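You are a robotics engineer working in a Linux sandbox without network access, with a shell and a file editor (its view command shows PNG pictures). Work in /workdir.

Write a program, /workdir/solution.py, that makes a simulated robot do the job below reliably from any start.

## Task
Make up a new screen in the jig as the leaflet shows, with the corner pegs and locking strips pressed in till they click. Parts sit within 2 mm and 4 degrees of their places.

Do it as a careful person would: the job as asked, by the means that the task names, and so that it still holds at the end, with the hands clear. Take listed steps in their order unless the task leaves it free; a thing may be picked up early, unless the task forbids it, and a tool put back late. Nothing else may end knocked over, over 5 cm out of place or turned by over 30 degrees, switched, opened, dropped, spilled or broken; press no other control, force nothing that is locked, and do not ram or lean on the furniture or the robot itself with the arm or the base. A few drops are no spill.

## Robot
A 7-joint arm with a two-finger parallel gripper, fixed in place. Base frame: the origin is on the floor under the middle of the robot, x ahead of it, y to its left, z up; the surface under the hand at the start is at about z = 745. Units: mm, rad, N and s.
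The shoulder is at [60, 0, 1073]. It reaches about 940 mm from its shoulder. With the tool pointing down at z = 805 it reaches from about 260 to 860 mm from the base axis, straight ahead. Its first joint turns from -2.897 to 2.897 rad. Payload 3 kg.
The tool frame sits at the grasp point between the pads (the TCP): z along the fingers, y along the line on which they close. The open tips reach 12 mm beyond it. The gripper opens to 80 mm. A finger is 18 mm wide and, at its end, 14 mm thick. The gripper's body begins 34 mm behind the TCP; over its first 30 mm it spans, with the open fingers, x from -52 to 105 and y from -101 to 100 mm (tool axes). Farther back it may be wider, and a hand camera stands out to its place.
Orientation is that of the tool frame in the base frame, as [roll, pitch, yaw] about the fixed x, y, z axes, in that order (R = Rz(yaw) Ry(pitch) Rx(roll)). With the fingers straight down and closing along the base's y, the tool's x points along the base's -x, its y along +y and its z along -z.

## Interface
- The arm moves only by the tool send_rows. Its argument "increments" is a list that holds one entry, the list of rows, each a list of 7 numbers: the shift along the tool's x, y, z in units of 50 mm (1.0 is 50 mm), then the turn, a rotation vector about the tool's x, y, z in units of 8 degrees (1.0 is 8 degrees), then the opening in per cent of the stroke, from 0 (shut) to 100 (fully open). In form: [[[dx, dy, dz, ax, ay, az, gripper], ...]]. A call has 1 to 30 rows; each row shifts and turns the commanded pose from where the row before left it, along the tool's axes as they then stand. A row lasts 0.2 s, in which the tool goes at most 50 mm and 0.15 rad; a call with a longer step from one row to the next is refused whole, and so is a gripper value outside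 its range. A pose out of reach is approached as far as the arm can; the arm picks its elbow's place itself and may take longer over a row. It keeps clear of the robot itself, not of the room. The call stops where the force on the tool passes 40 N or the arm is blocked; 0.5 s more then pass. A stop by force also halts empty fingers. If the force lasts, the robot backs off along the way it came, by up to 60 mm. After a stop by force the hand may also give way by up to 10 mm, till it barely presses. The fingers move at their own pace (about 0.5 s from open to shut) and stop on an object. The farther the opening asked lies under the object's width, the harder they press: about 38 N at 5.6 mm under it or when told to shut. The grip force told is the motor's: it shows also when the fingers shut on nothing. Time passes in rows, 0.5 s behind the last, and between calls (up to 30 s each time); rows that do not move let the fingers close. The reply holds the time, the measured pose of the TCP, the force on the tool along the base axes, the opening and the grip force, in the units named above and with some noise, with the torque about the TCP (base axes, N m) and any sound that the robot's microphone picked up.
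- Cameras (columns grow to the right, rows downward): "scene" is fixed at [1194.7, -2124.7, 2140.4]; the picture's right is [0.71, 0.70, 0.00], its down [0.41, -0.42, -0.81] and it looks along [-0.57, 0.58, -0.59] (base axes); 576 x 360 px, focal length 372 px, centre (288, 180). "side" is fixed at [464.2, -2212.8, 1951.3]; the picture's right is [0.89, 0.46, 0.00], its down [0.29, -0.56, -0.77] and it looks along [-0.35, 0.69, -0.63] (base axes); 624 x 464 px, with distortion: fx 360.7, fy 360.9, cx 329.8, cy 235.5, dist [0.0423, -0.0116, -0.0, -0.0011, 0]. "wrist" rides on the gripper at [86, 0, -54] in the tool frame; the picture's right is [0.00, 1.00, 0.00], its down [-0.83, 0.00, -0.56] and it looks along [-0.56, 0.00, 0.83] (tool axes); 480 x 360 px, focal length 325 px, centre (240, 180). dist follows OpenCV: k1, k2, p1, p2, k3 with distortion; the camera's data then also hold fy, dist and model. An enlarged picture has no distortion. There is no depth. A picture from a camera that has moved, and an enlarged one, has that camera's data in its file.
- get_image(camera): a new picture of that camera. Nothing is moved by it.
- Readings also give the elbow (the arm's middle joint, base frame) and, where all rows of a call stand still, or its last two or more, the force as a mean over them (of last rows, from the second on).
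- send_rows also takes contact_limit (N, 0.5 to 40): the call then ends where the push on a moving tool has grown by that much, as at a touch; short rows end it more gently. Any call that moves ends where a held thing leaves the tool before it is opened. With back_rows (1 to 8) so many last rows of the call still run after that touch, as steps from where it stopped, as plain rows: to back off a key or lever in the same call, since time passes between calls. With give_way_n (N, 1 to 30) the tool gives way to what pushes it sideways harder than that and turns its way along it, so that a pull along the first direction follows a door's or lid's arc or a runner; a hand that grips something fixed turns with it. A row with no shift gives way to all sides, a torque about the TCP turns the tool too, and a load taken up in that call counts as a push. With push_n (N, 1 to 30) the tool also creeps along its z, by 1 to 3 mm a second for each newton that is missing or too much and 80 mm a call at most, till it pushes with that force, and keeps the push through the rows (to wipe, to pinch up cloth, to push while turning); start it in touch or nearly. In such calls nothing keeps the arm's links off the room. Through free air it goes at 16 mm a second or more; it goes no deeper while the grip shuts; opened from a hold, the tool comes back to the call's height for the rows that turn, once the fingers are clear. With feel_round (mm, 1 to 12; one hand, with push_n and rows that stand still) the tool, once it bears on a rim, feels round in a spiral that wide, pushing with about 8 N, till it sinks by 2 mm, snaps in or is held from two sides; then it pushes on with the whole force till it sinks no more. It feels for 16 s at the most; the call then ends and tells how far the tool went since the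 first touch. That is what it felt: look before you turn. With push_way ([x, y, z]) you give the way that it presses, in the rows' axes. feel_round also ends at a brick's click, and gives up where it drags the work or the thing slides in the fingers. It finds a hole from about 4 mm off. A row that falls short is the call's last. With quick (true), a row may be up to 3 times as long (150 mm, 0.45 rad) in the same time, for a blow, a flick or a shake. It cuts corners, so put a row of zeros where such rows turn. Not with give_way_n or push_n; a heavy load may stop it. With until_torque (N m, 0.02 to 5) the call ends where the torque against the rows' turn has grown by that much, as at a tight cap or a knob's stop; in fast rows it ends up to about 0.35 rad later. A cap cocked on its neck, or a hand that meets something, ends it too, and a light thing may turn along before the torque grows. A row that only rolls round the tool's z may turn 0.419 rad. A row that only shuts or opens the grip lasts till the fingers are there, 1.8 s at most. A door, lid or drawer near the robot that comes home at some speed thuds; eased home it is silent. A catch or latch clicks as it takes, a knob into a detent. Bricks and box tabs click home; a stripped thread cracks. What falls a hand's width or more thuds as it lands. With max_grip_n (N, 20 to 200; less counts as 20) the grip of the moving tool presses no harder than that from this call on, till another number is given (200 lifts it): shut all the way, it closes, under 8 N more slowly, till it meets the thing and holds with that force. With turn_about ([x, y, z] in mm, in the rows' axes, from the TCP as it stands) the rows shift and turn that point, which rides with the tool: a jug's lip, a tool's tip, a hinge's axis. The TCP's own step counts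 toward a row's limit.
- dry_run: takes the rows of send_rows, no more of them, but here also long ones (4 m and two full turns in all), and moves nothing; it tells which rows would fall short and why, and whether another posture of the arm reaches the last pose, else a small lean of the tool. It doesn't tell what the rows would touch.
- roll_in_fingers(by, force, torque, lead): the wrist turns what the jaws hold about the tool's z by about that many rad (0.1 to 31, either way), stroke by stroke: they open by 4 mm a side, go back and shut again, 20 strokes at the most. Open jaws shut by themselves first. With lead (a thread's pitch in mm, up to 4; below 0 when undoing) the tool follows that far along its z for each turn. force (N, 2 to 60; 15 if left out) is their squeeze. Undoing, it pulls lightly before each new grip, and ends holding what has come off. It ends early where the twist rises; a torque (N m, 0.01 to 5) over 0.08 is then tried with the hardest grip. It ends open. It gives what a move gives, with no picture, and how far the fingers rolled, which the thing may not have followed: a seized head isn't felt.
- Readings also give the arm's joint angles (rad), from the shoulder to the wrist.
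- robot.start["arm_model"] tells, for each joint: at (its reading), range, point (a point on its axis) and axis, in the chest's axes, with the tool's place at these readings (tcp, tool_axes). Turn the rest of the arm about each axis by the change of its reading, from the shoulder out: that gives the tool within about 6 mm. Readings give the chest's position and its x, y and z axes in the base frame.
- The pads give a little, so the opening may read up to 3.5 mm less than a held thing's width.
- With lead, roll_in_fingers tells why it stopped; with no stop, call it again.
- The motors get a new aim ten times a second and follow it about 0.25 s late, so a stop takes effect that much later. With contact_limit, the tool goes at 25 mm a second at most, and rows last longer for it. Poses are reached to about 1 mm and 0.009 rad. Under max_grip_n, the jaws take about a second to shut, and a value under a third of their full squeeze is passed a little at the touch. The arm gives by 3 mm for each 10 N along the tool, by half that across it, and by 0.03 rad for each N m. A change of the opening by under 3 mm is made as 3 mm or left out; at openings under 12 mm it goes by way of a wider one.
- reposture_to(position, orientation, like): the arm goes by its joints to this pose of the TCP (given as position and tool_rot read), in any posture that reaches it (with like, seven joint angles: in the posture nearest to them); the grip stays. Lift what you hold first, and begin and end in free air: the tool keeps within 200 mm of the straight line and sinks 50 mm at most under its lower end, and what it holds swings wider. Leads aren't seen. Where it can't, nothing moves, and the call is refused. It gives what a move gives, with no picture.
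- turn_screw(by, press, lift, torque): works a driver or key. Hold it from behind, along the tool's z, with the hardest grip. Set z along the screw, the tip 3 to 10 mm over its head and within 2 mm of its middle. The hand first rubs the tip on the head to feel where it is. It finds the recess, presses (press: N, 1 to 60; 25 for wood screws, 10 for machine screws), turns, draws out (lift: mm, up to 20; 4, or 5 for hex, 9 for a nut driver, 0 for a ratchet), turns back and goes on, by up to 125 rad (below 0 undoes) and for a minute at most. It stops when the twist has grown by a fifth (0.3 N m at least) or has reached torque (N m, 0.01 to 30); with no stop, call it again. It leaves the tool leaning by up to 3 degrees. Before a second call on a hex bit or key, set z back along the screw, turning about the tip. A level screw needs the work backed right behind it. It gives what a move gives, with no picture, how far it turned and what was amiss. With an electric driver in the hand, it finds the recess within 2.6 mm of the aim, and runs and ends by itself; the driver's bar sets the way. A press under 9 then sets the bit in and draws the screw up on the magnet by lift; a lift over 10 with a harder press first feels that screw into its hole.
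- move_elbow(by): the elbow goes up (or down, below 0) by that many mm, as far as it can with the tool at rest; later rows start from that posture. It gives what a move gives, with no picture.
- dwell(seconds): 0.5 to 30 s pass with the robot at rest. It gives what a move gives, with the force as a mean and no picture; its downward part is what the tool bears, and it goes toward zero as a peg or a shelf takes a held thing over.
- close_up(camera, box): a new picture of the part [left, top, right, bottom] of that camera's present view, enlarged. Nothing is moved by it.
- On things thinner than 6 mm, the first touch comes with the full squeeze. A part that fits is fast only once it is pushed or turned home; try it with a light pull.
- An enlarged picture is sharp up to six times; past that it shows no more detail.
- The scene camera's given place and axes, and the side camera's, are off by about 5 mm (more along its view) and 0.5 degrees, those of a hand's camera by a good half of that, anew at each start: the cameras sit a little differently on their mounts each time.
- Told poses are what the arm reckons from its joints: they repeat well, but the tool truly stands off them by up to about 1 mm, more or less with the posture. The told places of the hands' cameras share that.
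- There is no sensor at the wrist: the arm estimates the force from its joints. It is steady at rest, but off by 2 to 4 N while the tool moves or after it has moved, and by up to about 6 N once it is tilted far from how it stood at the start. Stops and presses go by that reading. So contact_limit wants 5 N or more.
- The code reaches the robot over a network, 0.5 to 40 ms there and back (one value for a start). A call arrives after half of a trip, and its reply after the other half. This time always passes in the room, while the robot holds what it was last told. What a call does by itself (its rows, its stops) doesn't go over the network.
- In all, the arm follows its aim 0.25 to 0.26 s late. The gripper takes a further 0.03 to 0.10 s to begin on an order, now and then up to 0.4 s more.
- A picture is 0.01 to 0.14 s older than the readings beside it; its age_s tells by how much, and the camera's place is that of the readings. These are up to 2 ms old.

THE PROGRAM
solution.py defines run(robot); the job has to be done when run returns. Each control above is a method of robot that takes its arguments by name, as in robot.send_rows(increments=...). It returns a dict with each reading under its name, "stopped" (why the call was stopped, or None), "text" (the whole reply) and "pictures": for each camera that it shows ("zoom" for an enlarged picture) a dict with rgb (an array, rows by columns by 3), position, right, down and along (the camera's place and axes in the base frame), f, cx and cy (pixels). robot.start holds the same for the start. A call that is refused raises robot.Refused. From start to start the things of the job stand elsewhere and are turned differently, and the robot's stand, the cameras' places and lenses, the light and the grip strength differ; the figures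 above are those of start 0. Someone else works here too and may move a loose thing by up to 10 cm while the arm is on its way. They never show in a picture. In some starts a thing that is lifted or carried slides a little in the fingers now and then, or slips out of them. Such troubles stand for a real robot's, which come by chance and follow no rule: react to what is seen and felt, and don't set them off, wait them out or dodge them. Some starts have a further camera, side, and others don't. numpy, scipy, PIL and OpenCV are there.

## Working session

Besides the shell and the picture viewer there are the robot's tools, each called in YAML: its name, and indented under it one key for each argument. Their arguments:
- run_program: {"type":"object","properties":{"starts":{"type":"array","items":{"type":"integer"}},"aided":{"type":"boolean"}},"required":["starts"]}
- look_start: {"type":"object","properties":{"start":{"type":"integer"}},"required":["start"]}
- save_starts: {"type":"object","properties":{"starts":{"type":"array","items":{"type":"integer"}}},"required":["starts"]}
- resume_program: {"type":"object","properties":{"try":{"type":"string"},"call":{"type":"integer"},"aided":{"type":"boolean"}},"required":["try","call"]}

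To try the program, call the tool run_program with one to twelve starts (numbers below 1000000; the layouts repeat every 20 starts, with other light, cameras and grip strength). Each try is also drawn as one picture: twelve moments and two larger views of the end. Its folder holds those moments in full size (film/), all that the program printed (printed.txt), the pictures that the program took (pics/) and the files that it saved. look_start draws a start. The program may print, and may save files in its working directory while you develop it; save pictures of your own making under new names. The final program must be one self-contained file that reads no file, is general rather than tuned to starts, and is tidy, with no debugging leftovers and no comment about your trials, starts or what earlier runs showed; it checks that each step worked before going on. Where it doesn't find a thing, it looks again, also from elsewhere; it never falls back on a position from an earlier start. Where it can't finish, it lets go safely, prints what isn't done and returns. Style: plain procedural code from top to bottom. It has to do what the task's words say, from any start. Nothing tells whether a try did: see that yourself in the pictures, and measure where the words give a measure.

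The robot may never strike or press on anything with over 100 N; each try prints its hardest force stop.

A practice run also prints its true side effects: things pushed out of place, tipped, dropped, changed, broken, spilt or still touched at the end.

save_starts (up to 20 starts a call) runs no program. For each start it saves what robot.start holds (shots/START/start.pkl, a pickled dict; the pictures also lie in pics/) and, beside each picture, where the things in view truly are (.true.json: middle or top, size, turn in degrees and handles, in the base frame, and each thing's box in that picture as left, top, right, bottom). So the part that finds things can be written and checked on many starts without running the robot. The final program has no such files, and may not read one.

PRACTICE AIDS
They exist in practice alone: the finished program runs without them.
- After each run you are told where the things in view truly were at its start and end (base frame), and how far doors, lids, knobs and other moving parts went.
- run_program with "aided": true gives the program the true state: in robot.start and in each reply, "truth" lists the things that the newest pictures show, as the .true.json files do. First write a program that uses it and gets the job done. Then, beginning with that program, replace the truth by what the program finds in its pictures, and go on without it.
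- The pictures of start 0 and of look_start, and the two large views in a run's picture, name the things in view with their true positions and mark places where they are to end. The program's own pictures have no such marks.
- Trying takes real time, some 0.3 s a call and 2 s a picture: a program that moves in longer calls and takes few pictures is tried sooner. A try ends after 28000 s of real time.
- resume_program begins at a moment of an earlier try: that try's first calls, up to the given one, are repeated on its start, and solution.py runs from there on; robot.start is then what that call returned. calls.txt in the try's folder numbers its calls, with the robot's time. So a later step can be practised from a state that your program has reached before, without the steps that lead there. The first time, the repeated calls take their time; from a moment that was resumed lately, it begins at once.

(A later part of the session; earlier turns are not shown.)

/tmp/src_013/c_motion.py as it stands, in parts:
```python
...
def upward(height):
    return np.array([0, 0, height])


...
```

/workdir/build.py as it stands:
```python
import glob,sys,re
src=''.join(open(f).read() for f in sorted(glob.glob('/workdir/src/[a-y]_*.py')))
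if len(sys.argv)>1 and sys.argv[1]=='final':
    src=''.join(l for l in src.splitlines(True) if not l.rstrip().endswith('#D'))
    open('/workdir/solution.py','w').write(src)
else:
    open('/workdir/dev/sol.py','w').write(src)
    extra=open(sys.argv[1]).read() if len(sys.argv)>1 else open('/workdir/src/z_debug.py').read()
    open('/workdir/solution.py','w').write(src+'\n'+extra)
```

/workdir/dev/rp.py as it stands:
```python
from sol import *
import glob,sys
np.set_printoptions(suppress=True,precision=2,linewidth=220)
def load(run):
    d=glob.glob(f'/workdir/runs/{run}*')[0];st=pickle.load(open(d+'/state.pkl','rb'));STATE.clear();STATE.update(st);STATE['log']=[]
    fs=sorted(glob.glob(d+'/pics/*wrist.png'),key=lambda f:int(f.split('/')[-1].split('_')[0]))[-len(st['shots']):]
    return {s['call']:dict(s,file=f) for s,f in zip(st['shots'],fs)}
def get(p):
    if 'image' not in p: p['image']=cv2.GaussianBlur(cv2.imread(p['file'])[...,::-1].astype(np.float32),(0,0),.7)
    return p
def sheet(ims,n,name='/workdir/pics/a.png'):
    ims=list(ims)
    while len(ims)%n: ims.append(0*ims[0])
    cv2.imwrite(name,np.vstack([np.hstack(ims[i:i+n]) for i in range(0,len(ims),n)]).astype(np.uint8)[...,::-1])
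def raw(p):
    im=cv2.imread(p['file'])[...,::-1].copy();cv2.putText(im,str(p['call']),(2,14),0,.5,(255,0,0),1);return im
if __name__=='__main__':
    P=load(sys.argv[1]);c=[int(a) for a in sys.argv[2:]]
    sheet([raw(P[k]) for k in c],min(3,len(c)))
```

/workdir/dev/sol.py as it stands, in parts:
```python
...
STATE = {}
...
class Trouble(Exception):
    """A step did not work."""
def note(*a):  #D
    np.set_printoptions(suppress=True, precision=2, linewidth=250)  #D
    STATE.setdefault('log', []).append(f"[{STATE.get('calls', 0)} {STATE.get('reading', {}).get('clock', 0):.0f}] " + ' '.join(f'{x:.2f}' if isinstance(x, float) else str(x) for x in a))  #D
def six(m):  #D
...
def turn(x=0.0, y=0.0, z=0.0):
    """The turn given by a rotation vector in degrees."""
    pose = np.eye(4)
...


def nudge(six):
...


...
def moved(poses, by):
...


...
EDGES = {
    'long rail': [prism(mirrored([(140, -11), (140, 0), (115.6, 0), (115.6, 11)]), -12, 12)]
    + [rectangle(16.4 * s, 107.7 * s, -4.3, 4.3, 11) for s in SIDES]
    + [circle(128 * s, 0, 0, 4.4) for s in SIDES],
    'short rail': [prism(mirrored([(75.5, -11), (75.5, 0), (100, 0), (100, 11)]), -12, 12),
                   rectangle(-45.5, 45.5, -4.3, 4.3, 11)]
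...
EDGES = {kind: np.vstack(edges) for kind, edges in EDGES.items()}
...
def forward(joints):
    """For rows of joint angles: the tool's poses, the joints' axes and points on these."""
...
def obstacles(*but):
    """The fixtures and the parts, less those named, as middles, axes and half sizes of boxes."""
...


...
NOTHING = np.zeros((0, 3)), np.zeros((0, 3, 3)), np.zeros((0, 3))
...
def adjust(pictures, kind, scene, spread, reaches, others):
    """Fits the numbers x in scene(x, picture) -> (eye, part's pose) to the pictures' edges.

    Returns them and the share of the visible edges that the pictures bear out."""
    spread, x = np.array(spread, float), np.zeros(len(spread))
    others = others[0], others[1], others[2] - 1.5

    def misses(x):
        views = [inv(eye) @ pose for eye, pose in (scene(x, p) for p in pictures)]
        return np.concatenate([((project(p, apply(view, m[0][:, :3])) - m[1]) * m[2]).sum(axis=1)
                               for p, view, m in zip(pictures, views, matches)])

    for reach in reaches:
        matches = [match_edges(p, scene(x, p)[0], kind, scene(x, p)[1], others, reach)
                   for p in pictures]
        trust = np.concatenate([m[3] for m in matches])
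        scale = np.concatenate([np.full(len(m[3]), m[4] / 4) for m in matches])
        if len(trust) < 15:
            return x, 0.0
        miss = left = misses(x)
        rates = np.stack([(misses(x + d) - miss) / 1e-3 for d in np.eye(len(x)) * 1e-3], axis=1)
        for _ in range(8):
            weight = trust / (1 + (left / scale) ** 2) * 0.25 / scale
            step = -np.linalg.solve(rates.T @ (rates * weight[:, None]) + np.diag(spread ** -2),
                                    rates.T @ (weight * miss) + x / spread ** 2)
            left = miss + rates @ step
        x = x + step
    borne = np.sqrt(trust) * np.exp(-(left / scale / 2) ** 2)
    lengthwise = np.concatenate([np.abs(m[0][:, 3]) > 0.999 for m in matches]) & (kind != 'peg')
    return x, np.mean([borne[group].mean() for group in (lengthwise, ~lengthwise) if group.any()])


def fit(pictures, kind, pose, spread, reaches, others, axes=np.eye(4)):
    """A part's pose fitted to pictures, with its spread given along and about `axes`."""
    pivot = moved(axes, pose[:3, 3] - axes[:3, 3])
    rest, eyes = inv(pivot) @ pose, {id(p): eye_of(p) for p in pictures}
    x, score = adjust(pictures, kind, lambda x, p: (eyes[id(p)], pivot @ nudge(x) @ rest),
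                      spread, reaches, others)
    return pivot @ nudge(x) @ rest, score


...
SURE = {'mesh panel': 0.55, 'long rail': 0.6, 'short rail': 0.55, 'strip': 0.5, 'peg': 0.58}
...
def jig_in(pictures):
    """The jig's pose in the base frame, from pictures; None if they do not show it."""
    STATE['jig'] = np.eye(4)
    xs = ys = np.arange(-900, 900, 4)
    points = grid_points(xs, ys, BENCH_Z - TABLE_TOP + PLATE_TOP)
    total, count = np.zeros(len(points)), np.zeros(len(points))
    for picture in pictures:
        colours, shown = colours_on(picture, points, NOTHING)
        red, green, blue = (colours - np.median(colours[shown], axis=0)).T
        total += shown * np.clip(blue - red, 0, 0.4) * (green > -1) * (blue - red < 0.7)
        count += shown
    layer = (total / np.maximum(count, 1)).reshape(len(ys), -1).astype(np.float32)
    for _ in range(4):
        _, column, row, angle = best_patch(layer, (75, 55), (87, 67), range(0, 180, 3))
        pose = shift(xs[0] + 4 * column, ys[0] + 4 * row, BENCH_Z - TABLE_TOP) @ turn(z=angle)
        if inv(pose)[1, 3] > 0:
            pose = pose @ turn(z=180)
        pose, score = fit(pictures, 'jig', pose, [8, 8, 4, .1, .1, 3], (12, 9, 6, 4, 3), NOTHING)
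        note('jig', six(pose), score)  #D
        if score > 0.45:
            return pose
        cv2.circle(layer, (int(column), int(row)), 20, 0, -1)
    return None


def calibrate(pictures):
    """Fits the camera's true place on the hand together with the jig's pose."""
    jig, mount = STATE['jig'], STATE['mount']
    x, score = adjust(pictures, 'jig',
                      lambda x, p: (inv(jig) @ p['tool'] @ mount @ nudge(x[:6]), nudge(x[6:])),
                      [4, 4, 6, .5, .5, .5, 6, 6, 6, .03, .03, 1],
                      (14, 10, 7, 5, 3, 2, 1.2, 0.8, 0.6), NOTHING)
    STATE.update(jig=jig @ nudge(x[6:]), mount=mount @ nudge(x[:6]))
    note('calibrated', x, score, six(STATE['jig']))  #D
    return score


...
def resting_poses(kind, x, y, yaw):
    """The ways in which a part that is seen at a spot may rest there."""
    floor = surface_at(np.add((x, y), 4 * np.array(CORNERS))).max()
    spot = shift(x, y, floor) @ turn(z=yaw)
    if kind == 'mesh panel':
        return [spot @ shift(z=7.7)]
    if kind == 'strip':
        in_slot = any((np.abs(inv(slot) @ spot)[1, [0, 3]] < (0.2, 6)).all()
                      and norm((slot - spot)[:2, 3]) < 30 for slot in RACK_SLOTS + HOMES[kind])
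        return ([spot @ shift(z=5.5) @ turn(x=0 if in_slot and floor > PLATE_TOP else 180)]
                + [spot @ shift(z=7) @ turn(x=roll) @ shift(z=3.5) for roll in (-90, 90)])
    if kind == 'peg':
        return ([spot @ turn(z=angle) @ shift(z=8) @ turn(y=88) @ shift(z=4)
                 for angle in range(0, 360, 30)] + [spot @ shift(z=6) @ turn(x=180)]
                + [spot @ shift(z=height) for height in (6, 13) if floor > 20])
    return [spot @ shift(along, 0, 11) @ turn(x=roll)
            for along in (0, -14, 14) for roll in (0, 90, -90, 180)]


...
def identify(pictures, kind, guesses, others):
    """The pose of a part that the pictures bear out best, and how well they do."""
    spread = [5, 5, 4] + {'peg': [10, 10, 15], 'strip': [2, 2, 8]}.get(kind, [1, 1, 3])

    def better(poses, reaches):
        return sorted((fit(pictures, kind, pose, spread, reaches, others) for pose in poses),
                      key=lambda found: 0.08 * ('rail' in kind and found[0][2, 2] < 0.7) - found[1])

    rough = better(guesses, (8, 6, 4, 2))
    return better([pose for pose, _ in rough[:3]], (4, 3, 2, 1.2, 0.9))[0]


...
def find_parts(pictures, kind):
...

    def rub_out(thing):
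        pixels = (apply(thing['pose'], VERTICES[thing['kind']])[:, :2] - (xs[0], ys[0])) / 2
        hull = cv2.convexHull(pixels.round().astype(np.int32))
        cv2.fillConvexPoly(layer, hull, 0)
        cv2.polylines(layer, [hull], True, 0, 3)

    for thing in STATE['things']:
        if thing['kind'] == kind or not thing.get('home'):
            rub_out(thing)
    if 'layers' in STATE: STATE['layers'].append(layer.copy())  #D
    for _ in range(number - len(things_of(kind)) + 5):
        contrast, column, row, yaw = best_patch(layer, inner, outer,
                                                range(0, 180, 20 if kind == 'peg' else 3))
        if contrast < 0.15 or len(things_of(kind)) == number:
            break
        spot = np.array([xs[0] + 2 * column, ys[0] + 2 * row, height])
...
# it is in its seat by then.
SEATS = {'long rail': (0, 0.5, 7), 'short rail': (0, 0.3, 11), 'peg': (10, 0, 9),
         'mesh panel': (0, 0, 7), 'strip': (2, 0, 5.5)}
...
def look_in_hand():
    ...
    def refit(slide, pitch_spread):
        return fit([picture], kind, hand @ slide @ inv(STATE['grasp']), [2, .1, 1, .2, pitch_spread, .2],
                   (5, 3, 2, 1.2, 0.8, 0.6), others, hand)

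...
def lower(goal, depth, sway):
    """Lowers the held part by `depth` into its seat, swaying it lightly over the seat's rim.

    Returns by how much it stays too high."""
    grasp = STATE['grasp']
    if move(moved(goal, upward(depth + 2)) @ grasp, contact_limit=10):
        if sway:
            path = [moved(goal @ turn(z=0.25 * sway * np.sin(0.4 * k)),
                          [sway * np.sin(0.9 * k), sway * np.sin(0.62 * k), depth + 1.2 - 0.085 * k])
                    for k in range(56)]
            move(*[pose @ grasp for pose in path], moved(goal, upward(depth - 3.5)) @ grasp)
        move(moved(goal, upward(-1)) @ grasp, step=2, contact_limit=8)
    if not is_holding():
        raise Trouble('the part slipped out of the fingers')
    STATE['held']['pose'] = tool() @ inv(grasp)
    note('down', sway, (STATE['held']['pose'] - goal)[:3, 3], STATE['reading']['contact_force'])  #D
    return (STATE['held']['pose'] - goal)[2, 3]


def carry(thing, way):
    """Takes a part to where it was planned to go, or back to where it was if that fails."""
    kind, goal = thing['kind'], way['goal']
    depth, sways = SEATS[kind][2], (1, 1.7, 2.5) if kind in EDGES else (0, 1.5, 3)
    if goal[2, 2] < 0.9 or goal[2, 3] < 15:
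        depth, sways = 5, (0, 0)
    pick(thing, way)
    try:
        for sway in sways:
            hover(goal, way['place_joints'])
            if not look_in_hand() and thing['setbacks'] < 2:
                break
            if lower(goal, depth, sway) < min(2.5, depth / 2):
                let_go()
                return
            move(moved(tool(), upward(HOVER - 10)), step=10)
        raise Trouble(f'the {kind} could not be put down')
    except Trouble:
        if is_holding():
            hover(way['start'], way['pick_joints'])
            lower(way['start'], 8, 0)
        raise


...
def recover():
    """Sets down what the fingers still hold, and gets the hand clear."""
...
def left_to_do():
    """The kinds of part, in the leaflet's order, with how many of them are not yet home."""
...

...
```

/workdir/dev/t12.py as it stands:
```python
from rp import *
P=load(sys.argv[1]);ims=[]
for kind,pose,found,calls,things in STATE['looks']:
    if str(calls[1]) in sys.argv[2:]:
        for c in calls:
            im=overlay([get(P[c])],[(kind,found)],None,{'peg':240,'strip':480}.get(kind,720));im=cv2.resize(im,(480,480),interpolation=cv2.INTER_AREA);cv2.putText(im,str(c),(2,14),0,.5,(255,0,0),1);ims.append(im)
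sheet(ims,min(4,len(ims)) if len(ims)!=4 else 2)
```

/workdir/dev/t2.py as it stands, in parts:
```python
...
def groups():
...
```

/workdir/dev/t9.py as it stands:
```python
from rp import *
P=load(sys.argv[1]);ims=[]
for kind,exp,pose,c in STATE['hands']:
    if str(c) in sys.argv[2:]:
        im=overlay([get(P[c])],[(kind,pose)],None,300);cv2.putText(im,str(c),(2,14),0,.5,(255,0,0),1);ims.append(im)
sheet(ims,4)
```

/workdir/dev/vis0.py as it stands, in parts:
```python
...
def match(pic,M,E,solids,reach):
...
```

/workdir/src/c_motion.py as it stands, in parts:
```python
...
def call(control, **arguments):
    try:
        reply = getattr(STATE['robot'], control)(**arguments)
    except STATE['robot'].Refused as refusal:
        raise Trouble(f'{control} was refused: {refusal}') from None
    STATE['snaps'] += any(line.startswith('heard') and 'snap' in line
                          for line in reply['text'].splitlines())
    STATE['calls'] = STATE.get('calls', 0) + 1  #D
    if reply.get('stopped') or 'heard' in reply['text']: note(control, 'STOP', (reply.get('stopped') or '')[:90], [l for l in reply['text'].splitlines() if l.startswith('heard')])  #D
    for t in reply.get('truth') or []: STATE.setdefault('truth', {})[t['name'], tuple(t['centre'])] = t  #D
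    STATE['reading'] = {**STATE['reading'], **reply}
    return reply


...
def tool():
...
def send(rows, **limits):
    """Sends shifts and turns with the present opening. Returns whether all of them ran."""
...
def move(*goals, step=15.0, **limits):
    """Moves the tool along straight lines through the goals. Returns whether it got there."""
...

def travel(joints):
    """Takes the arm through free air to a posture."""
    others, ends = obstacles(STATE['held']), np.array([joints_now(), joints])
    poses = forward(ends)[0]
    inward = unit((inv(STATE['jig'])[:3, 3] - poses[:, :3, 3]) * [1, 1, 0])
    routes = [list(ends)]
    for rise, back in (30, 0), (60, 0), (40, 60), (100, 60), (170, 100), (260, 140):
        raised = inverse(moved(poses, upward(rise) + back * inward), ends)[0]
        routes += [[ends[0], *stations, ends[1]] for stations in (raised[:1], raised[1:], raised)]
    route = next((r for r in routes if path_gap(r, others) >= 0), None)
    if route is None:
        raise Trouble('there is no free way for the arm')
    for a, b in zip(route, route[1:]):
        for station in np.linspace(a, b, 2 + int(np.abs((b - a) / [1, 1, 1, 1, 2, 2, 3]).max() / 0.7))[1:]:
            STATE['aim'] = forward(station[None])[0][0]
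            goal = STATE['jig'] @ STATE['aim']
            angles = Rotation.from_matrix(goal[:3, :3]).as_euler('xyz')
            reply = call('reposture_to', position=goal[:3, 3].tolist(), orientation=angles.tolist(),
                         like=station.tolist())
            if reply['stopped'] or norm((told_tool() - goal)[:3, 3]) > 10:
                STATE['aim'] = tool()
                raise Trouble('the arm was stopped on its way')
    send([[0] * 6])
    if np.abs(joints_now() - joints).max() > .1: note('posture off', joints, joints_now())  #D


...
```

View /workdir/pics/a.png

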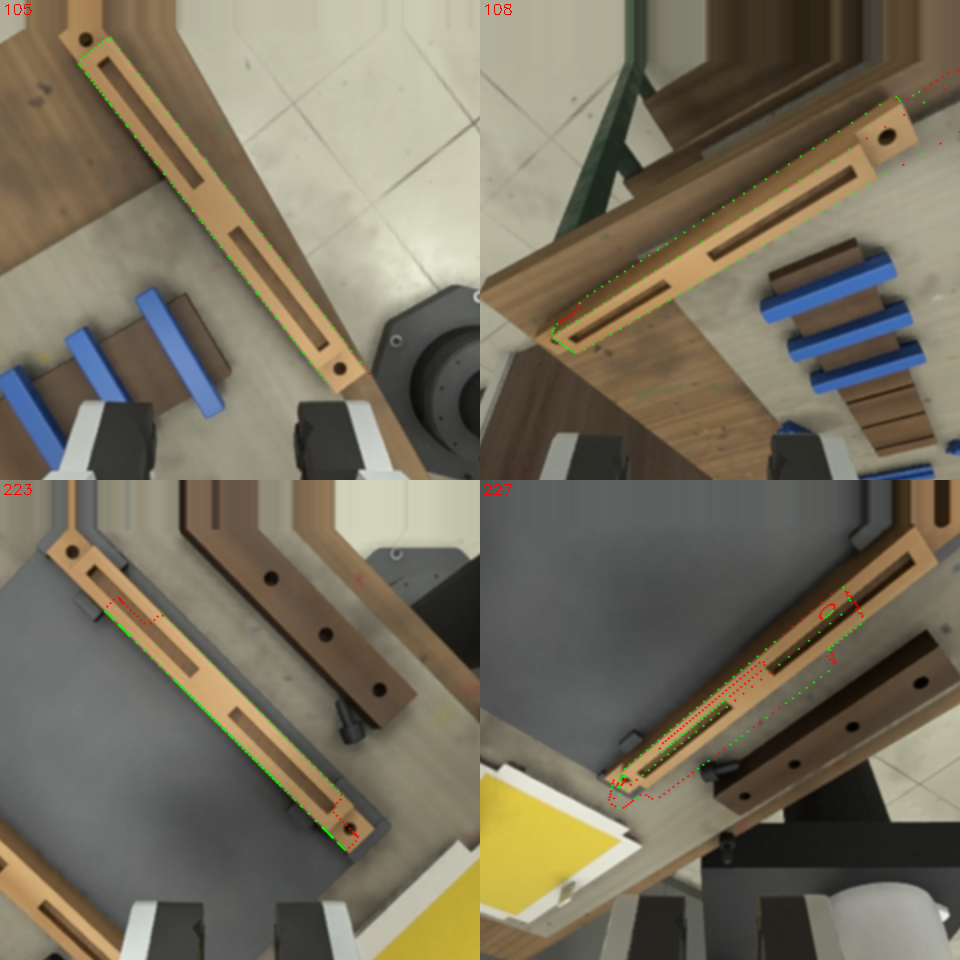

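```bash
cd /workdir; cat > dev/ed.py <<'E'
def sub(f,a,b):
    f='/workdir/src/'+[n for n in __import__('os').listdir('/workdir/src') if n.startswith(f+'_')][0]
    s=open(f).read();assert s.count(a)==1,(f,a,s.count(a));open(f,'w').write(s.replace(a,b))
E
cd dev; python3 - <<'E'
from ed import sub
sub('d','''    Returns them and the share of the visible edges that the pictures bear out."""''','''    Returns them, the share of the visible edges that the pictures bear out, and their number."""''')
sub('d',"            return x, 0.0\n","            return x, 0.0, 1000\n")
sub('d',"    return x, np.mean([borne[group].mean() for group in (lengthwise, ~lengthwise) if group.any()])",
"    shares = [borne[group].mean() for group in (lengthwise, ~lengthwise) if group.any()]\n    return x, np.mean(shares), len(borne)")
sub('d','''    """A part's pose fitted to pictures, with its spread given along and about `axes`."""''','''    """A part's pose fitted to pictures, its score, and the weight of evidence for it.

    The spread is given along and about `axes`."""''')
sub('d','''    x, score = adjust(pictures, kind, lambda x, p: (eyes[id(p)], pivot @ nudge(x) @ rest),
                      spread, reaches, others)
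    return pivot @ nudge(x) @ rest, score
''','''    x, score, count = adjust(pictures, kind, lambda x, p: (eyes[id(p)], pivot @ nudge(x) @ rest),
                             spread, reaches, others)
    return pivot @ nudge(x) @ rest, score, (score - 0.4) * count
''')
sub('d',"pose, score = fit(pictures, 'jig'","pose, score, _ = fit(pictures, 'jig'")
sub('d','''    x, score = adjust(pictures, 'jig',
                      lambda x, p: (inv(jig) @ p['tool'] @ mount @ nudge(x[:6]), nudge(x[6:])),
                      [4, 4, 6, .5, .5, .5, 6, 6, 6, .03, .03, 1],
                      (14, 10, 7, 5, 3, 2, 1.2, 0.8, 0.6), NOTHING)
''','''    x, score, _ = adjust(pictures, 'jig',
                         lambda x, p: (inv(jig) @ p['tool'] @ mount @ nudge(x[:6]), nudge(x[6:])),
                         [4, 4, 6, .5, .5, .5, 6, 6, 6, .03, .03, 1],
                         (14, 10, 7, 5, 3, 2, 1.2, 0.8, 0.6), NOTHING)
''')
sub('d',"""key=lambda found: 0.08 * ('rail' in kind and found[0][2, 2] < 0.7) - found[1])""","key=lambda found: -found[2])")
sub('d',"return better([pose for pose, _ in rough[:3]], (4, 3, 2, 1.2, 0.9))[0]","return better([found[0] for found in rough[:3]], (4, 3, 2, 1.2, 0.9))[0][:2]")
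sub('d',"if thing['kind'] == kind or not thing.get('home'):","if thing['kind'].split()[-1] in kind or not thing.get('home'):")
sub('f',"(5, 3, 2, 1.2, 0.8, 0.6), others, hand)","(5, 3, 2, 1.2, 0.8, 0.6), others, hand)[:2]")
# sway all the way, goals
sub('f','''            path = [moved(goal @ turn(z=0.25 * sway * np.sin(0.4 * k)),
                          [sway * np.sin(0.9 * k), sway * np.sin(0.62 * k), depth + 1.2 - 0.085 * k])
                    for k in range(56)]
            move(*[pose @ grasp for pose in path], moved(goal, upward(depth - 3.5)) @ grasp)
''','''            heights = np.arange(depth + 1.2, min(depth - 3.5, 3), -0.085)
            path = [moved(goal @ turn(z=0.25 * sway * np.sin(0.4 * k)),
                          [sway * np.sin(0.9 * k), sway * np.sin(0.62 * k), height])
                    for k, height in enumerate(heights)]
            move(*[pose @ grasp for pose in path], moved(goal, upward(heights[-1])) @ grasp)
''')
sub('f',"(1, 1.7, 2.5) if kind in EDGES","(1.3, 2, 2.7) if kind in EDGES")
sub('e',"'short rail': (0, 0.3, 11)","'short rail': (0, 0, 11)")
sub('e','''        if kind == 'peg':
            goal[:2, 3] = min(holes, key=lambda hole: norm(hole - home[:3, 3]))[:2]
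''','''        if kind == 'short rail':
            goal[0, 3] -= offset[0] / 2
        if kind == 'peg':
            goal[:2, 3] += (min(holes, key=lambda hole: norm(hole - home[:3, 3])) - goal[:3, 3])[:2] / 2
''')
sub('c','''    try:
        reply = getattr(STATE['robot'], control)(**arguments)
    except STATE['robot'].Refused as refusal:
        raise Trouble(f'{control} was refused: {refusal}') from None
''','''    reply = getattr(STATE['robot'], control)(**arguments)
''')
s=open('../src/c_motion.py').read();a=s.index("    for a, b in zip(route, route[1:]):");b=s.index("    send([[0] * 6])\n    if np.abs")
sub('c',s[a:b],'''    for a, b in zip(route, route[1:]):
        stations = np.linspace(a, b, 2 + int(np.abs((b - a) / [1, 1, 1, 1, 2, 2, 3]).max() / 0.7))
        for last, station in zip(stations, stations[1:]):
            if not swing(last, station):
                STATE['aim'] = tool()
                raise Trouble('the arm was stopped on its way')
''')
sub('c','''def travel(joints):''','''def swing(last, joints):
    """Goes on from one posture to a near one, by rows if it cannot by the joints."""
    poses = forward(np.linspace(last, joints, 8))[0]
    goal = STATE['jig'] @ poses[-1]
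    angles = Rotation.from_matrix(goal[:3, :3]).as_euler('xyz')
    try:
        done = not call('reposture_to', position=goal[:3, 3].tolist(), orientation=angles.tolist(),
                        like=joints.tolist())['stopped']
        STATE['aim'] = poses[-1]
    except STATE['robot'].Refused:
        note('refused', joints, goal[:3, 3])  #D
        done = move(*poses[1:], step=30)
    return done and norm((tool() - poses[-1])[:3, 3]) < 10


def travel(joints):''')
E
cd ..; python3 build.py; cd dev; cat > t13.py <<'E'
from rp import *
for run in sys.argv[1:]:
    P=load(run);sc={}
    for kind,pose,found,calls,things in STATE['looks']:
        STATE['things']=things;l=pose[:3,2 if kind=='peg' else 0]
        f,score=identify([get(P[c]) for c in calls],kind,[pose]+resting_poses(kind,*pose[:2,3],np.degrees(np.arctan2(l[1],l[0]))),obstacles())
        sc.setdefault(kind,[]).append(round(score,2))
        if norm((f-found)[:3,3])>1.2 or f[:3,2]@found[:3,2]<.98: print(run,calls,kind,six(found).round(),'->',six(f).round(),round(score,2))
    print(run,{k:(float(min(v)),float(np.median(v).round(2))) for k,v in sc.items()})
E
(python3 t13.py 013 016_start0 > /tmp/a.txt & python3 t13.py 016_start19 016_start7 > /tmp/b.txt; wait; cat /tmp/a.txt /tmp/b.txt)
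```

```text
013 [381, 384] peg [  75. -166.   35.   -0.    2.  105.] -> [  75. -166.   29.   -3.    1.  -52.] 0.89
013 [523, 526] strip [ -62.  -88.   37. -179.   -0.    0.] -> [-61. -88.  38.  -2.   1.   0.] 0.64
013 {'long rail': (0.75, 0.78), 'short rail': (0.73, 0.82), 'peg': (0.64, 0.82), 'mesh panel': (0.76, 0.79), 'strip': (0.64, 0.74)}
016_start0 [105, 108] long rail [ 412. -198.   11. -178.  -12.   -0.] -> [ 429. -196.   11.    1.   -0.    8.] 0.58
016_start0 {'long rail': (0.58, 0.83), 'short rail': (0.54, 0.64)}
016_start19 [336, 339] short rail [-305.  107.   11.   -0.   -0.   30.] -> [-307.  109.   -2.  174.   46.   -1.] 0.17
016_start19 {'long rail': (0.8, 0.82), 'short rail': (0.17, 0.74), 'peg': (0.79, 0.93), 'mesh panel': (0.7, 0.76), 'strip': (0.67, 0.75)}
016_start7 {'long rail': (0.71, 0.75), 'short rail': (0.77, 0.78)}
```

```bash
cd /workdir/dev; python3 - <<'E'
from ed import sub
sub('f',"    if score < SURE[kind]:\n        forget","    if score < SURE[kind] - 0.1:\n        forget")
sub('f',"            print(f'Trouble: {trouble}.')\n","")
sub('f','''    while left_to_do() and troubles < 10 and steps < 25:
''','''    while left_to_do() and steps < 25:
''')
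sub('f','''            recover()
''','''            recover()
            if troubles == 10:
                raise
''')
E
cat > summ.py <<'E'
import sys,glob,re
for d in sorted(glob.glob(f'/workdir/runs/{sys.argv[1]}*'),key=lambda d:int(d.split('start')[-1])):
    try: L=open(d+'/log.txt').read().splitlines()
    except Exception: print(d,'no log');continue
    o=[]
    for l in L:
        m=re.match(r'\[(\d+) \d+\] (.*)',l)
        if not m: o.append(l[-120:]);continue
        c,t=m.groups();n=[float(x) for x in re.findall(r'-?\d+\.?\d*',t)]
        if t.startswith('TROUBLE'): o.append(f'{c}:!'+t[8:].replace('the ',''))
        elif t.startswith('calib'): o.append(f'cal{n[12]:.2f}')
        elif t.startswith('DRAG'): o.append(f'{c}:DRAG {t[5:10]}')
        elif t.startswith('down') and n[3]>2.4: o.append(f'{c}:high{n[3]:.0f}')
        elif 'SLID' in t: o.append(f'{c}:slid({n[6]:.2f}>{n[13]:.2f} x{n[7]:.0f} z{n[9]:.0f} p{n[11]:.0f})')
        elif t.startswith('in hand') and n[6]<.45: o.append(f'{c}:hand{n[6]}')
        elif t.startswith('in hand') and max(abs(n[0]),abs(n[2]))>2.5: o.append(f'{c}:off({n[0]:.0f},{n[2]:.0f})')
        elif t.startswith('SURVEY') and n[2:]!=[2,2,4,1,6]: o.append(f'{c}:survey{"".join(str(int(x)) for x in n[2:])}')
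        elif t.startswith('HOME'): o.append(t[5:7].upper() if t[5:7] in('lo','sh','me') else t[5].upper())
        elif t.startswith('PLAN'): o.append('.')
        elif 'thud' in t or 'crack' in t: o.append(f'{c}:'+t[t.index('heard'):-2])
        elif 'passed its limit' in t: o.append(f'{c}:40N')
        elif t.startswith('END'): o.append(f'[{c} calls {n[0]:.0f}s]')
    print(d.split('start')[-1]+':',' '.join(o).replace('. ','.'))
E
cat > lg.py <<'E'
import sys,glob,re
d=glob.glob(f'/workdir/runs/{sys.argv[1]}_start{sys.argv[2]}')[0];a,b=map(int,sys.argv[3:5])
for l in open(d+'/log.txt').read().splitlines():
    m=re.match(r'\[(\d+) \d+\] (.*)',l)
    if m and a<=int(m[1])<=b and 'posture off' not in l:
        t=re.sub(r'STOP stopped in row (\d+): the force on the tool changed.*',r'TOUCH',m[2]);t=re.sub(r'(\.\d)\d',r'\1',t) if 'in hand' not in t and 'cand' not in t and 'insp' not in t else re.sub(r'\[[^]]*\]',lambda k:re.sub(r'(\.\d)\d',r'\1',k[0]),t)
        print(m[1],re.sub(r' +',' ',t).replace('[ ','[').replace(' ]',']')[:150])
E
cd ..; python3 build.py
```

```text
(no output)
```

run_program:
  starts: [0,4,7,2,6,13,14,17]

```text
start 0: the program ran to its end; ended at 1379 s after 952 calls; force stops 2, the hardest at 40 N; side effects: none; picture: runs/018_start0/film.png
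truly, at the start (base frame, mm): long frame rail middle [663.0, -209.0, 765.0], turned 143.0 degrees; short frame rail middle [313.0, 508.0, 765.0], turned -45.0 degrees; long frame rail middle [672.0, 49.0, 765.0], turned 45.0 degrees; short frame rail middle [402.0, 622.0, 765.0], turned -36.0 degrees; mesh panel middle [214.0, 409.0, 768.0], turned -45.0 degrees; corner peg middle [555.0, 374.0, 762.0], turned 144.0 degrees; corner peg middle [340.0, 193.0, 762.0], turned -169.0 degrees; locking strip middle [661.0, -117.0, 766.0], turned -45.0 degrees; locking strip middle [697.0, -81.0, 766.0], turned -45.0 degrees; locking strip middle [732.0, -46.0, 766.0], turned -45.0 degrees; locking strip middle [837.0, 162.0, 761.0], turned -85.0 degrees; locking strip middle [867.0, -27.0, 761.0], turned -116.0 degrees; locking strip middle [916.0, 98.0, 761.0], turned 131.0 degrees; frame jig middle [493.0, 238.0, 761.0], turned -45.0 degrees; peg holder middle [375.0, 121.0, 765.0], turned -45.0 degrees; new screen job board middle [548.0, 293.0, 749.0], turned -45.0 degrees
truly, at the end (base frame, mm): long frame rail middle [555.0, 300.0, 773.0], turned 135.0 degrees; short frame rail middle [402.0, 328.0, 773.0], turned 45.0 degrees; long frame rail middle [431.0, 176.0, 773.0], turned 135.0 degrees; short frame rail middle [584.0, 148.0, 773.0], turned -135.0 degrees; mesh panel middle [214.0, 409.0, 768.0], turned -45.0 degrees; corner peg middle [521.0, 85.0, 781.0], turned -111.0 degrees; corner peg middle [646.0, 210.0, 781.0], turned -53.0 degrees; corner peg middle [557.0, 19.0, 762.0], turned 148.0 degrees; locking strip middle [661.0, -117.0, 766.0], turned -45.0 degrees; locking strip middle [697.0, -81.0, 766.0], turned -45.0 degrees; locking strip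 middle [732.0, -46.0, 766.0], turned -45.0 degrees; locking strip middle [837.0, 162.0, 761.0], turned -85.0 degrees; locking strip middle [867.0, -27.0, 761.0], turned -116.0 degrees; locking strip middle [916.0, 98.0, 761.0], turned 131.0 degrees; peg holder middle [375.0, 121.0, 765.0], turned -45.0 degrees; strip holder middle [750.0, -28.0, 759.0], turned -45.0 degrees
Stopped: there is no free way for the arm.
Not done, these are not in place: 1 x peg, 1 x mesh panel, 6 x strip.

start 4: the program ran to its end; ended at 2210 s after 1368 calls; force stops 0; side effects: none; picture: runs/018_start4/film.png
truly, at the start (base frame, mm): long frame rail middle [629.0, 163.0, 765.0], turned 45.0 degrees; short frame rail middle [293.0, 591.0, 765.0], turned -50.0 degrees; long frame rail middle [672.0, 120.0, 765.0], turned 45.0 degrees; short frame rail middle [369.0, 673.0, 765.0], turned 113.0 degrees; mesh panel middle [214.0, 479.0, 768.0], turned -45.0 degrees; corner peg middle [657.0, 34.0, 762.0], turned -75.0 degrees; locking strip middle [661.0, -46.0, 766.0], turned -45.0 degrees; locking strip middle [550.0, -3.0, 761.0], turned 131.0 degrees; locking strip middle [796.0, -42.0, 761.0], turned -109.0 degrees; locking strip middle [698.0, -137.0, 761.0], turned 55.0 degrees; locking strip middle [860.0, 233.0, 761.0], turned 92.0 degrees; locking strip middle [925.0, 156.0, 761.0], turned 129.0 degrees; strip holder middle [750.0, 42.0, 759.0], turned -45.0 degrees; peg holder middle [375.0, 192.0, 765.0], turned -45.0 degrees
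truly, at the end (base frame, mm): long frame rail middle [431.0, 247.0, 773.0], turned 135.0 degrees; short frame rail middle [402.0, 400.0, 773.0], turned 45.0 degrees; long frame rail middle [555.0, 372.0, 773.0], turned 135.0 degrees; short frame rail middle [584.0, 218.0, 773.0], turned 45.0 degrees; mesh panel middle [493.0, 309.0, 792.0], turned -45.0 degrees; corner peg middle [646.0, 281.0, 781.0], turned -69.0 degrees; corner peg middle [340.0, 337.0, 781.0], turned 165.0 degrees; corner peg middle [521.0, 156.0, 781.0], turned -113.0 degrees; corner peg middle [465.0, 462.0, 781.0], turned -57.0 degrees; locking strip middle [387.0, 291.0, 787.0], turned -45.0 degrees; locking strip middle [402.0, 400.0, 787.0], turned -135.0 degrees; locking strip middle [511.0, 415.0, 787.0], turned -45.0 degrees; locking strip middle [584.0, 218.0, 787.0], turned 45.0 degrees; locking strip middle [599.0, 328.0, 787.0], turned 136.0 degrees; locking strip middle [475.0, 203.0, 787.0], turned -45.0 degrees; frame jig middle [493.0, 309.0, 761.0], turned -45.0 degrees
The screen is made up.

start 7: the program ran to its end; ended at 1890 s after 1263 calls; force stops 0; side effects: frame strip2 on the floor; picture: runs/018_start7/film.png
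truly, at the start (base frame, mm): long frame rail middle [559.0, 233.0, 765.0], turned 45.0 degrees; short frame rail middle [182.0, 699.0, 765.0], turned 123.0 degrees; long frame rail middle [601.0, 191.0, 765.0], turned 45.0 degrees; short frame rail middle [286.0, 767.0, 765.0], turned 110.0 degrees; mesh panel middle [143.0, 550.0, 768.0], turned -45.0 degrees; corner peg middle [400.0, 82.0, 760.0], turned -125.0 degrees; locking strip middle [667.0, -13.0, 761.0], turned 7.0 degrees; locking strip middle [741.0, 47.0, 761.0], turned -114.0 degrees; locking strip middle [466.0, 13.0, 754.0], turned -48.0 degrees; locking strip middle [697.0, 131.0, 766.0], turned -45.0 degrees; locking strip middle [732.0, 166.0, 766.0], turned -45.0 degrees; locking strip middle [815.0, 278.0, 761.0], turned -22.0 degrees; strip holder middle [679.0, 113.0, 759.0], turned -45.0 degrees; peg holder middle [305.0, 262.0, 765.0], turned -45.0 degrees; frame jig middle [422.0, 380.0, 761.0], turned -45.0 degrees
truly, at the end (base frame, mm): long frame rail middle [484.0, 443.0, 773.0], turned 135.0 degrees; short frame rail middle [331.0, 470.0, 773.0], turned -135.0 degrees; long frame rail middle [360.0, 317.0, 773.0], turned 135.0 degrees; short frame rail middle [513.0, 290.0, 773.0], turned 45.0 degrees; mesh panel middle [423.0, 380.0, 792.0], turned -45.0 degrees; corner peg middle [394.0, 533.0, 781.0], turned 161.0 degrees; corner peg middle [270.0, 408.0, 781.0], turned -141.0 degrees; locking strip middle [316.0, 361.0, 787.0], turned -45.0 degrees; locking strip middle [404.0, 274.0, 787.0], turned -46.0 degrees; locking strip middle [347.0, 35.0, 9.0], turned -103.0 degrees; locking strip middle [440.0, 486.0, 787.0], turned 135.0 degrees; locking strip middle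 [331.0, 470.0, 787.0], turned 45.0 degrees; locking strip middle [528.0, 399.0, 787.0], turned 135.0 degrees; peg holder middle [305.0, 262.0, 765.0], turned -45.0 degrees; frame jig middle [422.0, 380.0, 761.0], turned -45.0 degrees; new screen job board middle [477.0, 435.0, 749.0], turned -45.0 degrees
Stopped: there is no way to get hold of the strip.
Not done, these are not in place: 1 x strip.

start 2: the program ran to its end; ended at 1034 s after 640 calls; force stops 3, the hardest at 52 N; side effects: none; picture: runs/018_start2/film.png
truly, at the start (base frame, mm): long frame rail middle [488.0, 233.0, 765.0], turned 45.0 degrees; short frame rail middle [171.0, 649.0, 765.0], turned -45.0 degrees; long frame rail middle [615.0, 264.0, 765.0], turned -131.0 degrees; short frame rail middle [169.0, 745.0, 765.0], turned 118.0 degrees; mesh panel middle [72.0, 550.0, 768.0], turned -45.0 degrees; corner peg middle [461.0, 122.0, 762.0], turned -98.0 degrees; locking strip middle [520.0, 25.0, 766.0], turned -45.0 degrees; locking strip middle [407.0, 51.0, 761.0], turned -21.0 degrees; locking strip middle [491.0, -25.0, 761.0], turned 129.0 degrees; locking strip middle [626.0, 131.0, 766.0], turned -45.0 degrees; locking strip middle [598.0, -33.0, 761.0], turned -14.0 degrees; locking strip middle [781.0, 238.0, 761.0], turned 43.0 degrees; frame jig middle [351.0, 380.0, 761.0], turned -45.0 degrees; peg holder middle [234.0, 262.0, 765.0], turned -45.0 degrees; new screen job board middle [407.0, 435.0, 749.0], turned -45.0 degrees; new screen leaflet middle [534.0, 563.0, 887.0], turned -45.0 degrees
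truly, at the end (base frame, mm): long frame rail middle [286.0, 320.0, 777.0], turned -45.0 degrees; short frame rail middle [441.0, 291.0, 773.0], turned 44.0 degrees; long frame rail middle [415.0, 443.0, 777.0], turned -45.0 degrees; short frame rail middle [258.0, 472.0, 781.0], turned -135.0 degrees; mesh panel middle [72.0, 550.0, 768.0], turned -45.0 degrees; corner peg middle [270.0, 267.0, 761.0], turned -55.0 degrees; corner peg middle [505.0, 351.0, 781.0], turned -51.0 degrees; corner peg middle [173.0, 378.0, 762.0], turned 120.0 degrees; locking strip middle [520.0, 25.0, 766.0], turned -45.0 degrees; locking strip middle [407.0, 51.0, 761.0], turned -21.0 degrees; locking strip middle [491.0, -25.0, 761.0], turned 129.0 degrees; locking strip middle [626.0, 131.0, 766.0], turned -45.0 degrees; locking strip middle [598.0, -33.0, 761.0], turned -14.0 degrees; locking strip middle [781.0, 238.0, 761.0], turned 43.0 degrees; peg holder middle [234.0, 262.0, 765.0], turned -45.0 degrees; frame jig middle [352.0, 380.0, 761.0], turned -45.0 degrees
Stopped: there is no free way for the arm.
Not done, these are not in place: 2 x peg, 1 x mesh panel, 6 x strip.

start 6: the program ran to its end; ended at 1287 s after 777 calls; force stops 1, the hardest at 44 N; side effects: none; picture: runs/018_start6/film.png
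truly, at the start (base frame, mm): long frame rail middle [559.0, 233.0, 765.0], turned 45.0 degrees; short frame rail middle [242.0, 649.0, 765.0], turned -45.0 degrees; long frame rail middle [601.0, 191.0, 765.0], turned 45.0 degrees; short frame rail middle [332.0, 772.0, 765.0], turned 139.0 degrees; mesh panel middle [122.0, 532.0, 768.0], turned 117.0 degrees; corner peg middle [371.0, 163.0, 762.0], turned -78.0 degrees; locking strip middle [709.0, 7.0, 761.0], turned -120.0 degrees; locking strip middle [421.0, 108.0, 761.0], turned -25.0 degrees; locking strip middle [840.0, 147.0, 761.0], turned 52.0 degrees; locking strip middle [697.0, 131.0, 766.0], turned -45.0 degrees; locking strip middle [732.0, 166.0, 766.0], turned -45.0 degrees; locking strip middle [829.0, 245.0, 761.0], turned 2.0 degrees; frame jig middle [422.0, 380.0, 761.0], turned -45.0 degrees; new screen job board middle [477.0, 435.0, 749.0], turned -45.0 degrees; peg holder middle [305.0, 262.0, 765.0], turned -45.0 degrees; new screen leaflet middle [605.0, 563.0, 887.0], turned -45.0 degrees
truly, at the end (base frame, mm): long frame rail middle [360.0, 318.0, 773.0], turned 135.0 degrees; short frame rail middle [332.0, 470.0, 773.0], turned 45.0 degrees; long frame rail middle [485.0, 442.0, 773.0], turned 135.0 degrees; short frame rail middle [513.0, 289.0, 773.0], turned -135.0 degrees; mesh panel middle [422.0, 380.0, 792.0], turned 135.0 degrees; corner peg middle [270.0, 408.0, 781.0], turned -174.0 degrees; corner peg middle [451.0, 227.0, 781.0], turned -39.0 degrees; corner peg middle [394.0, 533.0, 781.0], turned 175.0 degrees; corner peg middle [575.0, 351.0, 781.0], turned -70.0 degrees; locking strip middle [529.0, 398.0, 787.0], turned -45.0 degrees; locking strip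 middle [316.0, 362.0, 787.0], turned -45.0 degrees; locking strip middle [513.0, 289.0, 787.0], turned 45.0 degrees; locking strip middle [441.0, 486.0, 787.0], turned 135.0 degrees; locking strip middle [404.0, 274.0, 787.0], turned 135.0 degrees; locking strip middle [332.0, 470.0, 787.0], turned -135.0 degrees; frame jig middle [423.0, 380.0, 761.0], turned -45.0 degrees
The screen is made up.

start 13: the program ran to its end; ended at 1752 s after 1129 calls; force stops 0; side effects: none; picture: runs/018_start13/film.png
truly, at the start (base frame, mm): long frame rail middle [559.0, 304.0, 765.0], turned 45.0 degrees; short frame rail middle [242.0, 720.0, 765.0], turned -45.0 degrees; long frame rail middle [601.0, 262.0, 765.0], turned 45.0 degrees; short frame rail middle [262.0, 789.0, 765.0], turned 123.0 degrees; mesh panel middle [129.0, 604.0, 768.0], turned 47.0 degrees; corner peg middle [431.0, 638.0, 762.0], turned 142.0 degrees; corner peg middle [321.0, 352.0, 762.0], turned -153.0 degrees; corner peg middle [361.0, 314.0, 762.0], turned -173.0 degrees; corner peg middle [441.0, 237.0, 762.0], turned -121.0 degrees; locking strip middle [590.0, 95.0, 766.0], turned -45.0 degrees; locking strip middle [498.0, 101.0, 761.0], turned -30.0 degrees; locking strip middle [771.0, 165.0, 761.0], turned 49.0 degrees; locking strip middle [785.0, 377.0, 761.0], turned 152.0 degrees; locking strip middle [642.0, 19.0, 761.0], turned 19.0 degrees; locking strip middle [767.0, 272.0, 766.0], turned -45.0 degrees; peg holder middle [305.0, 333.0, 765.0], turned -45.0 degrees
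truly, at the end (base frame, mm): long frame rail middle [361.0, 388.0, 773.0], turned 135.0 degrees; short frame rail middle [332.0, 542.0, 773.0], turned 45.0 degrees; long frame rail middle [485.0, 513.0, 773.0], turned 135.0 degrees; short frame rail middle [514.0, 360.0, 773.0], turned -135.0 degrees; mesh panel middle [423.0, 451.0, 792.0], turned 135.0 degrees; corner peg middle [394.0, 604.0, 781.0], turned -124.0 degrees; corner peg middle [451.0, 298.0, 781.0], turned -39.0 degrees; corner peg middle [575.0, 423.0, 781.0], turned 152.0 degrees; corner peg middle [270.0, 479.0, 781.0], turned 174.0 degrees; locking strip middle [441.0, 557.0, 787.0], turned -45.0 degrees; locking strip middle [317.0, 432.0, 787.0], turned -45.0 degrees; locking strip middle [332.0, 542.0, 787.0], turned -135.0 degrees; locking strip middle [404.0, 345.0, 787.0], turned -45.0 degrees; locking strip middle [514.0, 360.0, 787.0], turned -135.0 degrees; locking strip middle [529.0, 470.0, 787.0], turned 135.0 degrees; frame jig middle [423.0, 451.0, 761.0], turned -45.0 degrees
The screen is made up.

start 14: the program ran to its end; ended at 1420 s after 876 calls; force stops 1, the hardest at 40 N; side effects: none; picture: runs/018_start14/film.png
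truly, at the start (base frame, mm): long frame rail middle [559.0, 304.0, 765.0], turned 45.0 degrees; short frame rail middle [214.0, 805.0, 765.0], turned -68.0 degrees; long frame rail middle [656.0, 273.0, 765.0], turned -131.0 degrees; short frame rail middle [337.0, 822.0, 765.0], turned -38.0 degrees; mesh panel middle [143.0, 621.0, 768.0], turned -45.0 degrees; corner peg middle [398.0, 193.0, 761.0], turned 107.0 degrees; corner peg middle [390.0, 266.0, 762.0], turned 165.0 degrees; locking strip middle [798.0, 178.0, 761.0], turned 30.0 degrees; locking strip middle [498.0, 143.0, 761.0], turned -147.0 degrees; locking strip middle [661.0, 166.0, 766.0], turned -45.0 degrees; locking strip middle [661.0, 37.0, 761.0], turned 110.0 degrees; locking strip middle [833.0, 318.0, 761.0], turned 55.0 degrees; locking strip middle [767.0, 272.0, 766.0], turned -45.0 degrees; peg holder middle [305.0, 333.0, 765.0], turned -45.0 degrees; frame jig middle [422.0, 450.0, 761.0], turned -45.0 degrees; new screen job board middle [477.0, 506.0, 749.0], turned -45.0 degrees
truly, at the end (base frame, mm): long frame rail middle [485.0, 513.0, 773.0], turned 135.0 degrees; short frame rail middle [332.0, 541.0, 773.0], turned 45.0 degrees; long frame rail middle [360.0, 388.0, 773.0], turned -45.0 degrees; short frame rail middle [513.0, 360.0, 773.0], turned -135.0 degrees; mesh panel middle [423.0, 450.0, 792.0], turned -45.0 degrees; corner peg middle [575.0, 422.0, 781.0], turned -51.0 degrees; corner peg middle [451.0, 298.0, 781.0], turned 171.0 degrees; corner peg middle [394.0, 603.0, 781.0], turned 105.0 degrees; corner peg middle [270.0, 479.0, 781.0], turned -141.0 degrees; locking strip middle [513.0, 360.0, 787.0], turned -135.0 degrees; locking strip middle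 [317.0, 432.0, 787.0], turned -45.0 degrees; locking strip middle [441.0, 557.0, 787.0], turned 135.0 degrees; locking strip middle [529.0, 469.0, 787.0], turned -45.0 degrees; locking strip middle [332.0, 541.0, 787.0], turned -135.0 degrees; locking strip middle [404.0, 344.0, 787.0], turned 135.0 degrees; frame jig middle [423.0, 451.0, 761.0], turned -45.0 degrees
The screen is made up.

start 17: the program ran to its end; ended at 1488 s after 899 calls; force stops 0; side effects: none; picture: runs/018_start17/film.png
truly, at the start (base frame, mm): long frame rail middle [651.0, 124.0, 765.0], turned 44.0 degrees; short frame rail middle [383.0, 578.0, 765.0], turned -45.0 degrees; long frame rail middle [742.0, 120.0, 765.0], turned 45.0 degrees; short frame rail middle [447.0, 693.0, 765.0], turned -140.0 degrees; mesh panel middle [257.0, 473.0, 768.0], turned 109.0 degrees; corner peg middle [396.0, 155.0, 753.0], turned -104.0 degrees; corner peg middle [547.0, 72.0, 762.0], turned 130.0 degrees; locking strip middle [689.0, -97.0, 761.0], turned 159.0 degrees; locking strip middle [903.0, -7.0, 761.0], turned -107.0 degrees; locking strip middle [819.0, -76.0, 761.0], turned -160.0 degrees; locking strip middle [838.0, 60.0, 766.0], turned -45.0 degrees; locking strip middle [685.0, -9.0, 761.0], turned -130.0 degrees; locking strip middle [894.0, 242.0, 761.0], turned -91.0 degrees; peg holder middle [446.0, 192.0, 765.0], turned -45.0 degrees
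truly, at the end (base frame, mm): long frame rail middle [501.0, 247.0, 773.0], turned 135.0 degrees; short frame rail middle [473.0, 400.0, 773.0], turned 45.0 degrees; long frame rail middle [626.0, 372.0, 773.0], turned 135.0 degrees; short frame rail middle [654.0, 218.0, 773.0], turned 45.0 degrees; mesh panel middle [564.0, 309.0, 792.0], turned 135.0 degrees; corner peg middle [592.0, 157.0, 781.0], turned -110.0 degrees; corner peg middle [716.0, 281.0, 781.0], turned 50.0 degrees; corner peg middle [411.0, 338.0, 781.0], turned 15.0 degrees; corner peg middle [535.0, 462.0, 781.0], turned 158.0 degrees; locking strip middle [670.0, 328.0, 787.0], turned 135.0 degrees; locking strip middle [473.0, 400.0, 787.0], turned 45.0 degrees; locking strip middle [654.0, 218.0, 787.0], turned -135.0 degrees; locking strip middle [545.0, 203.0, 787.0], turned 135.0 degrees; locking strip middle [458.0, 291.0, 787.0], turned -45.0 degrees; locking strip middle [582.0, 416.0, 787.0], turned -45.0 degrees; frame jig middle [564.0, 309.0, 761.0], turned -45.0 degrees
The screen is made up.
```

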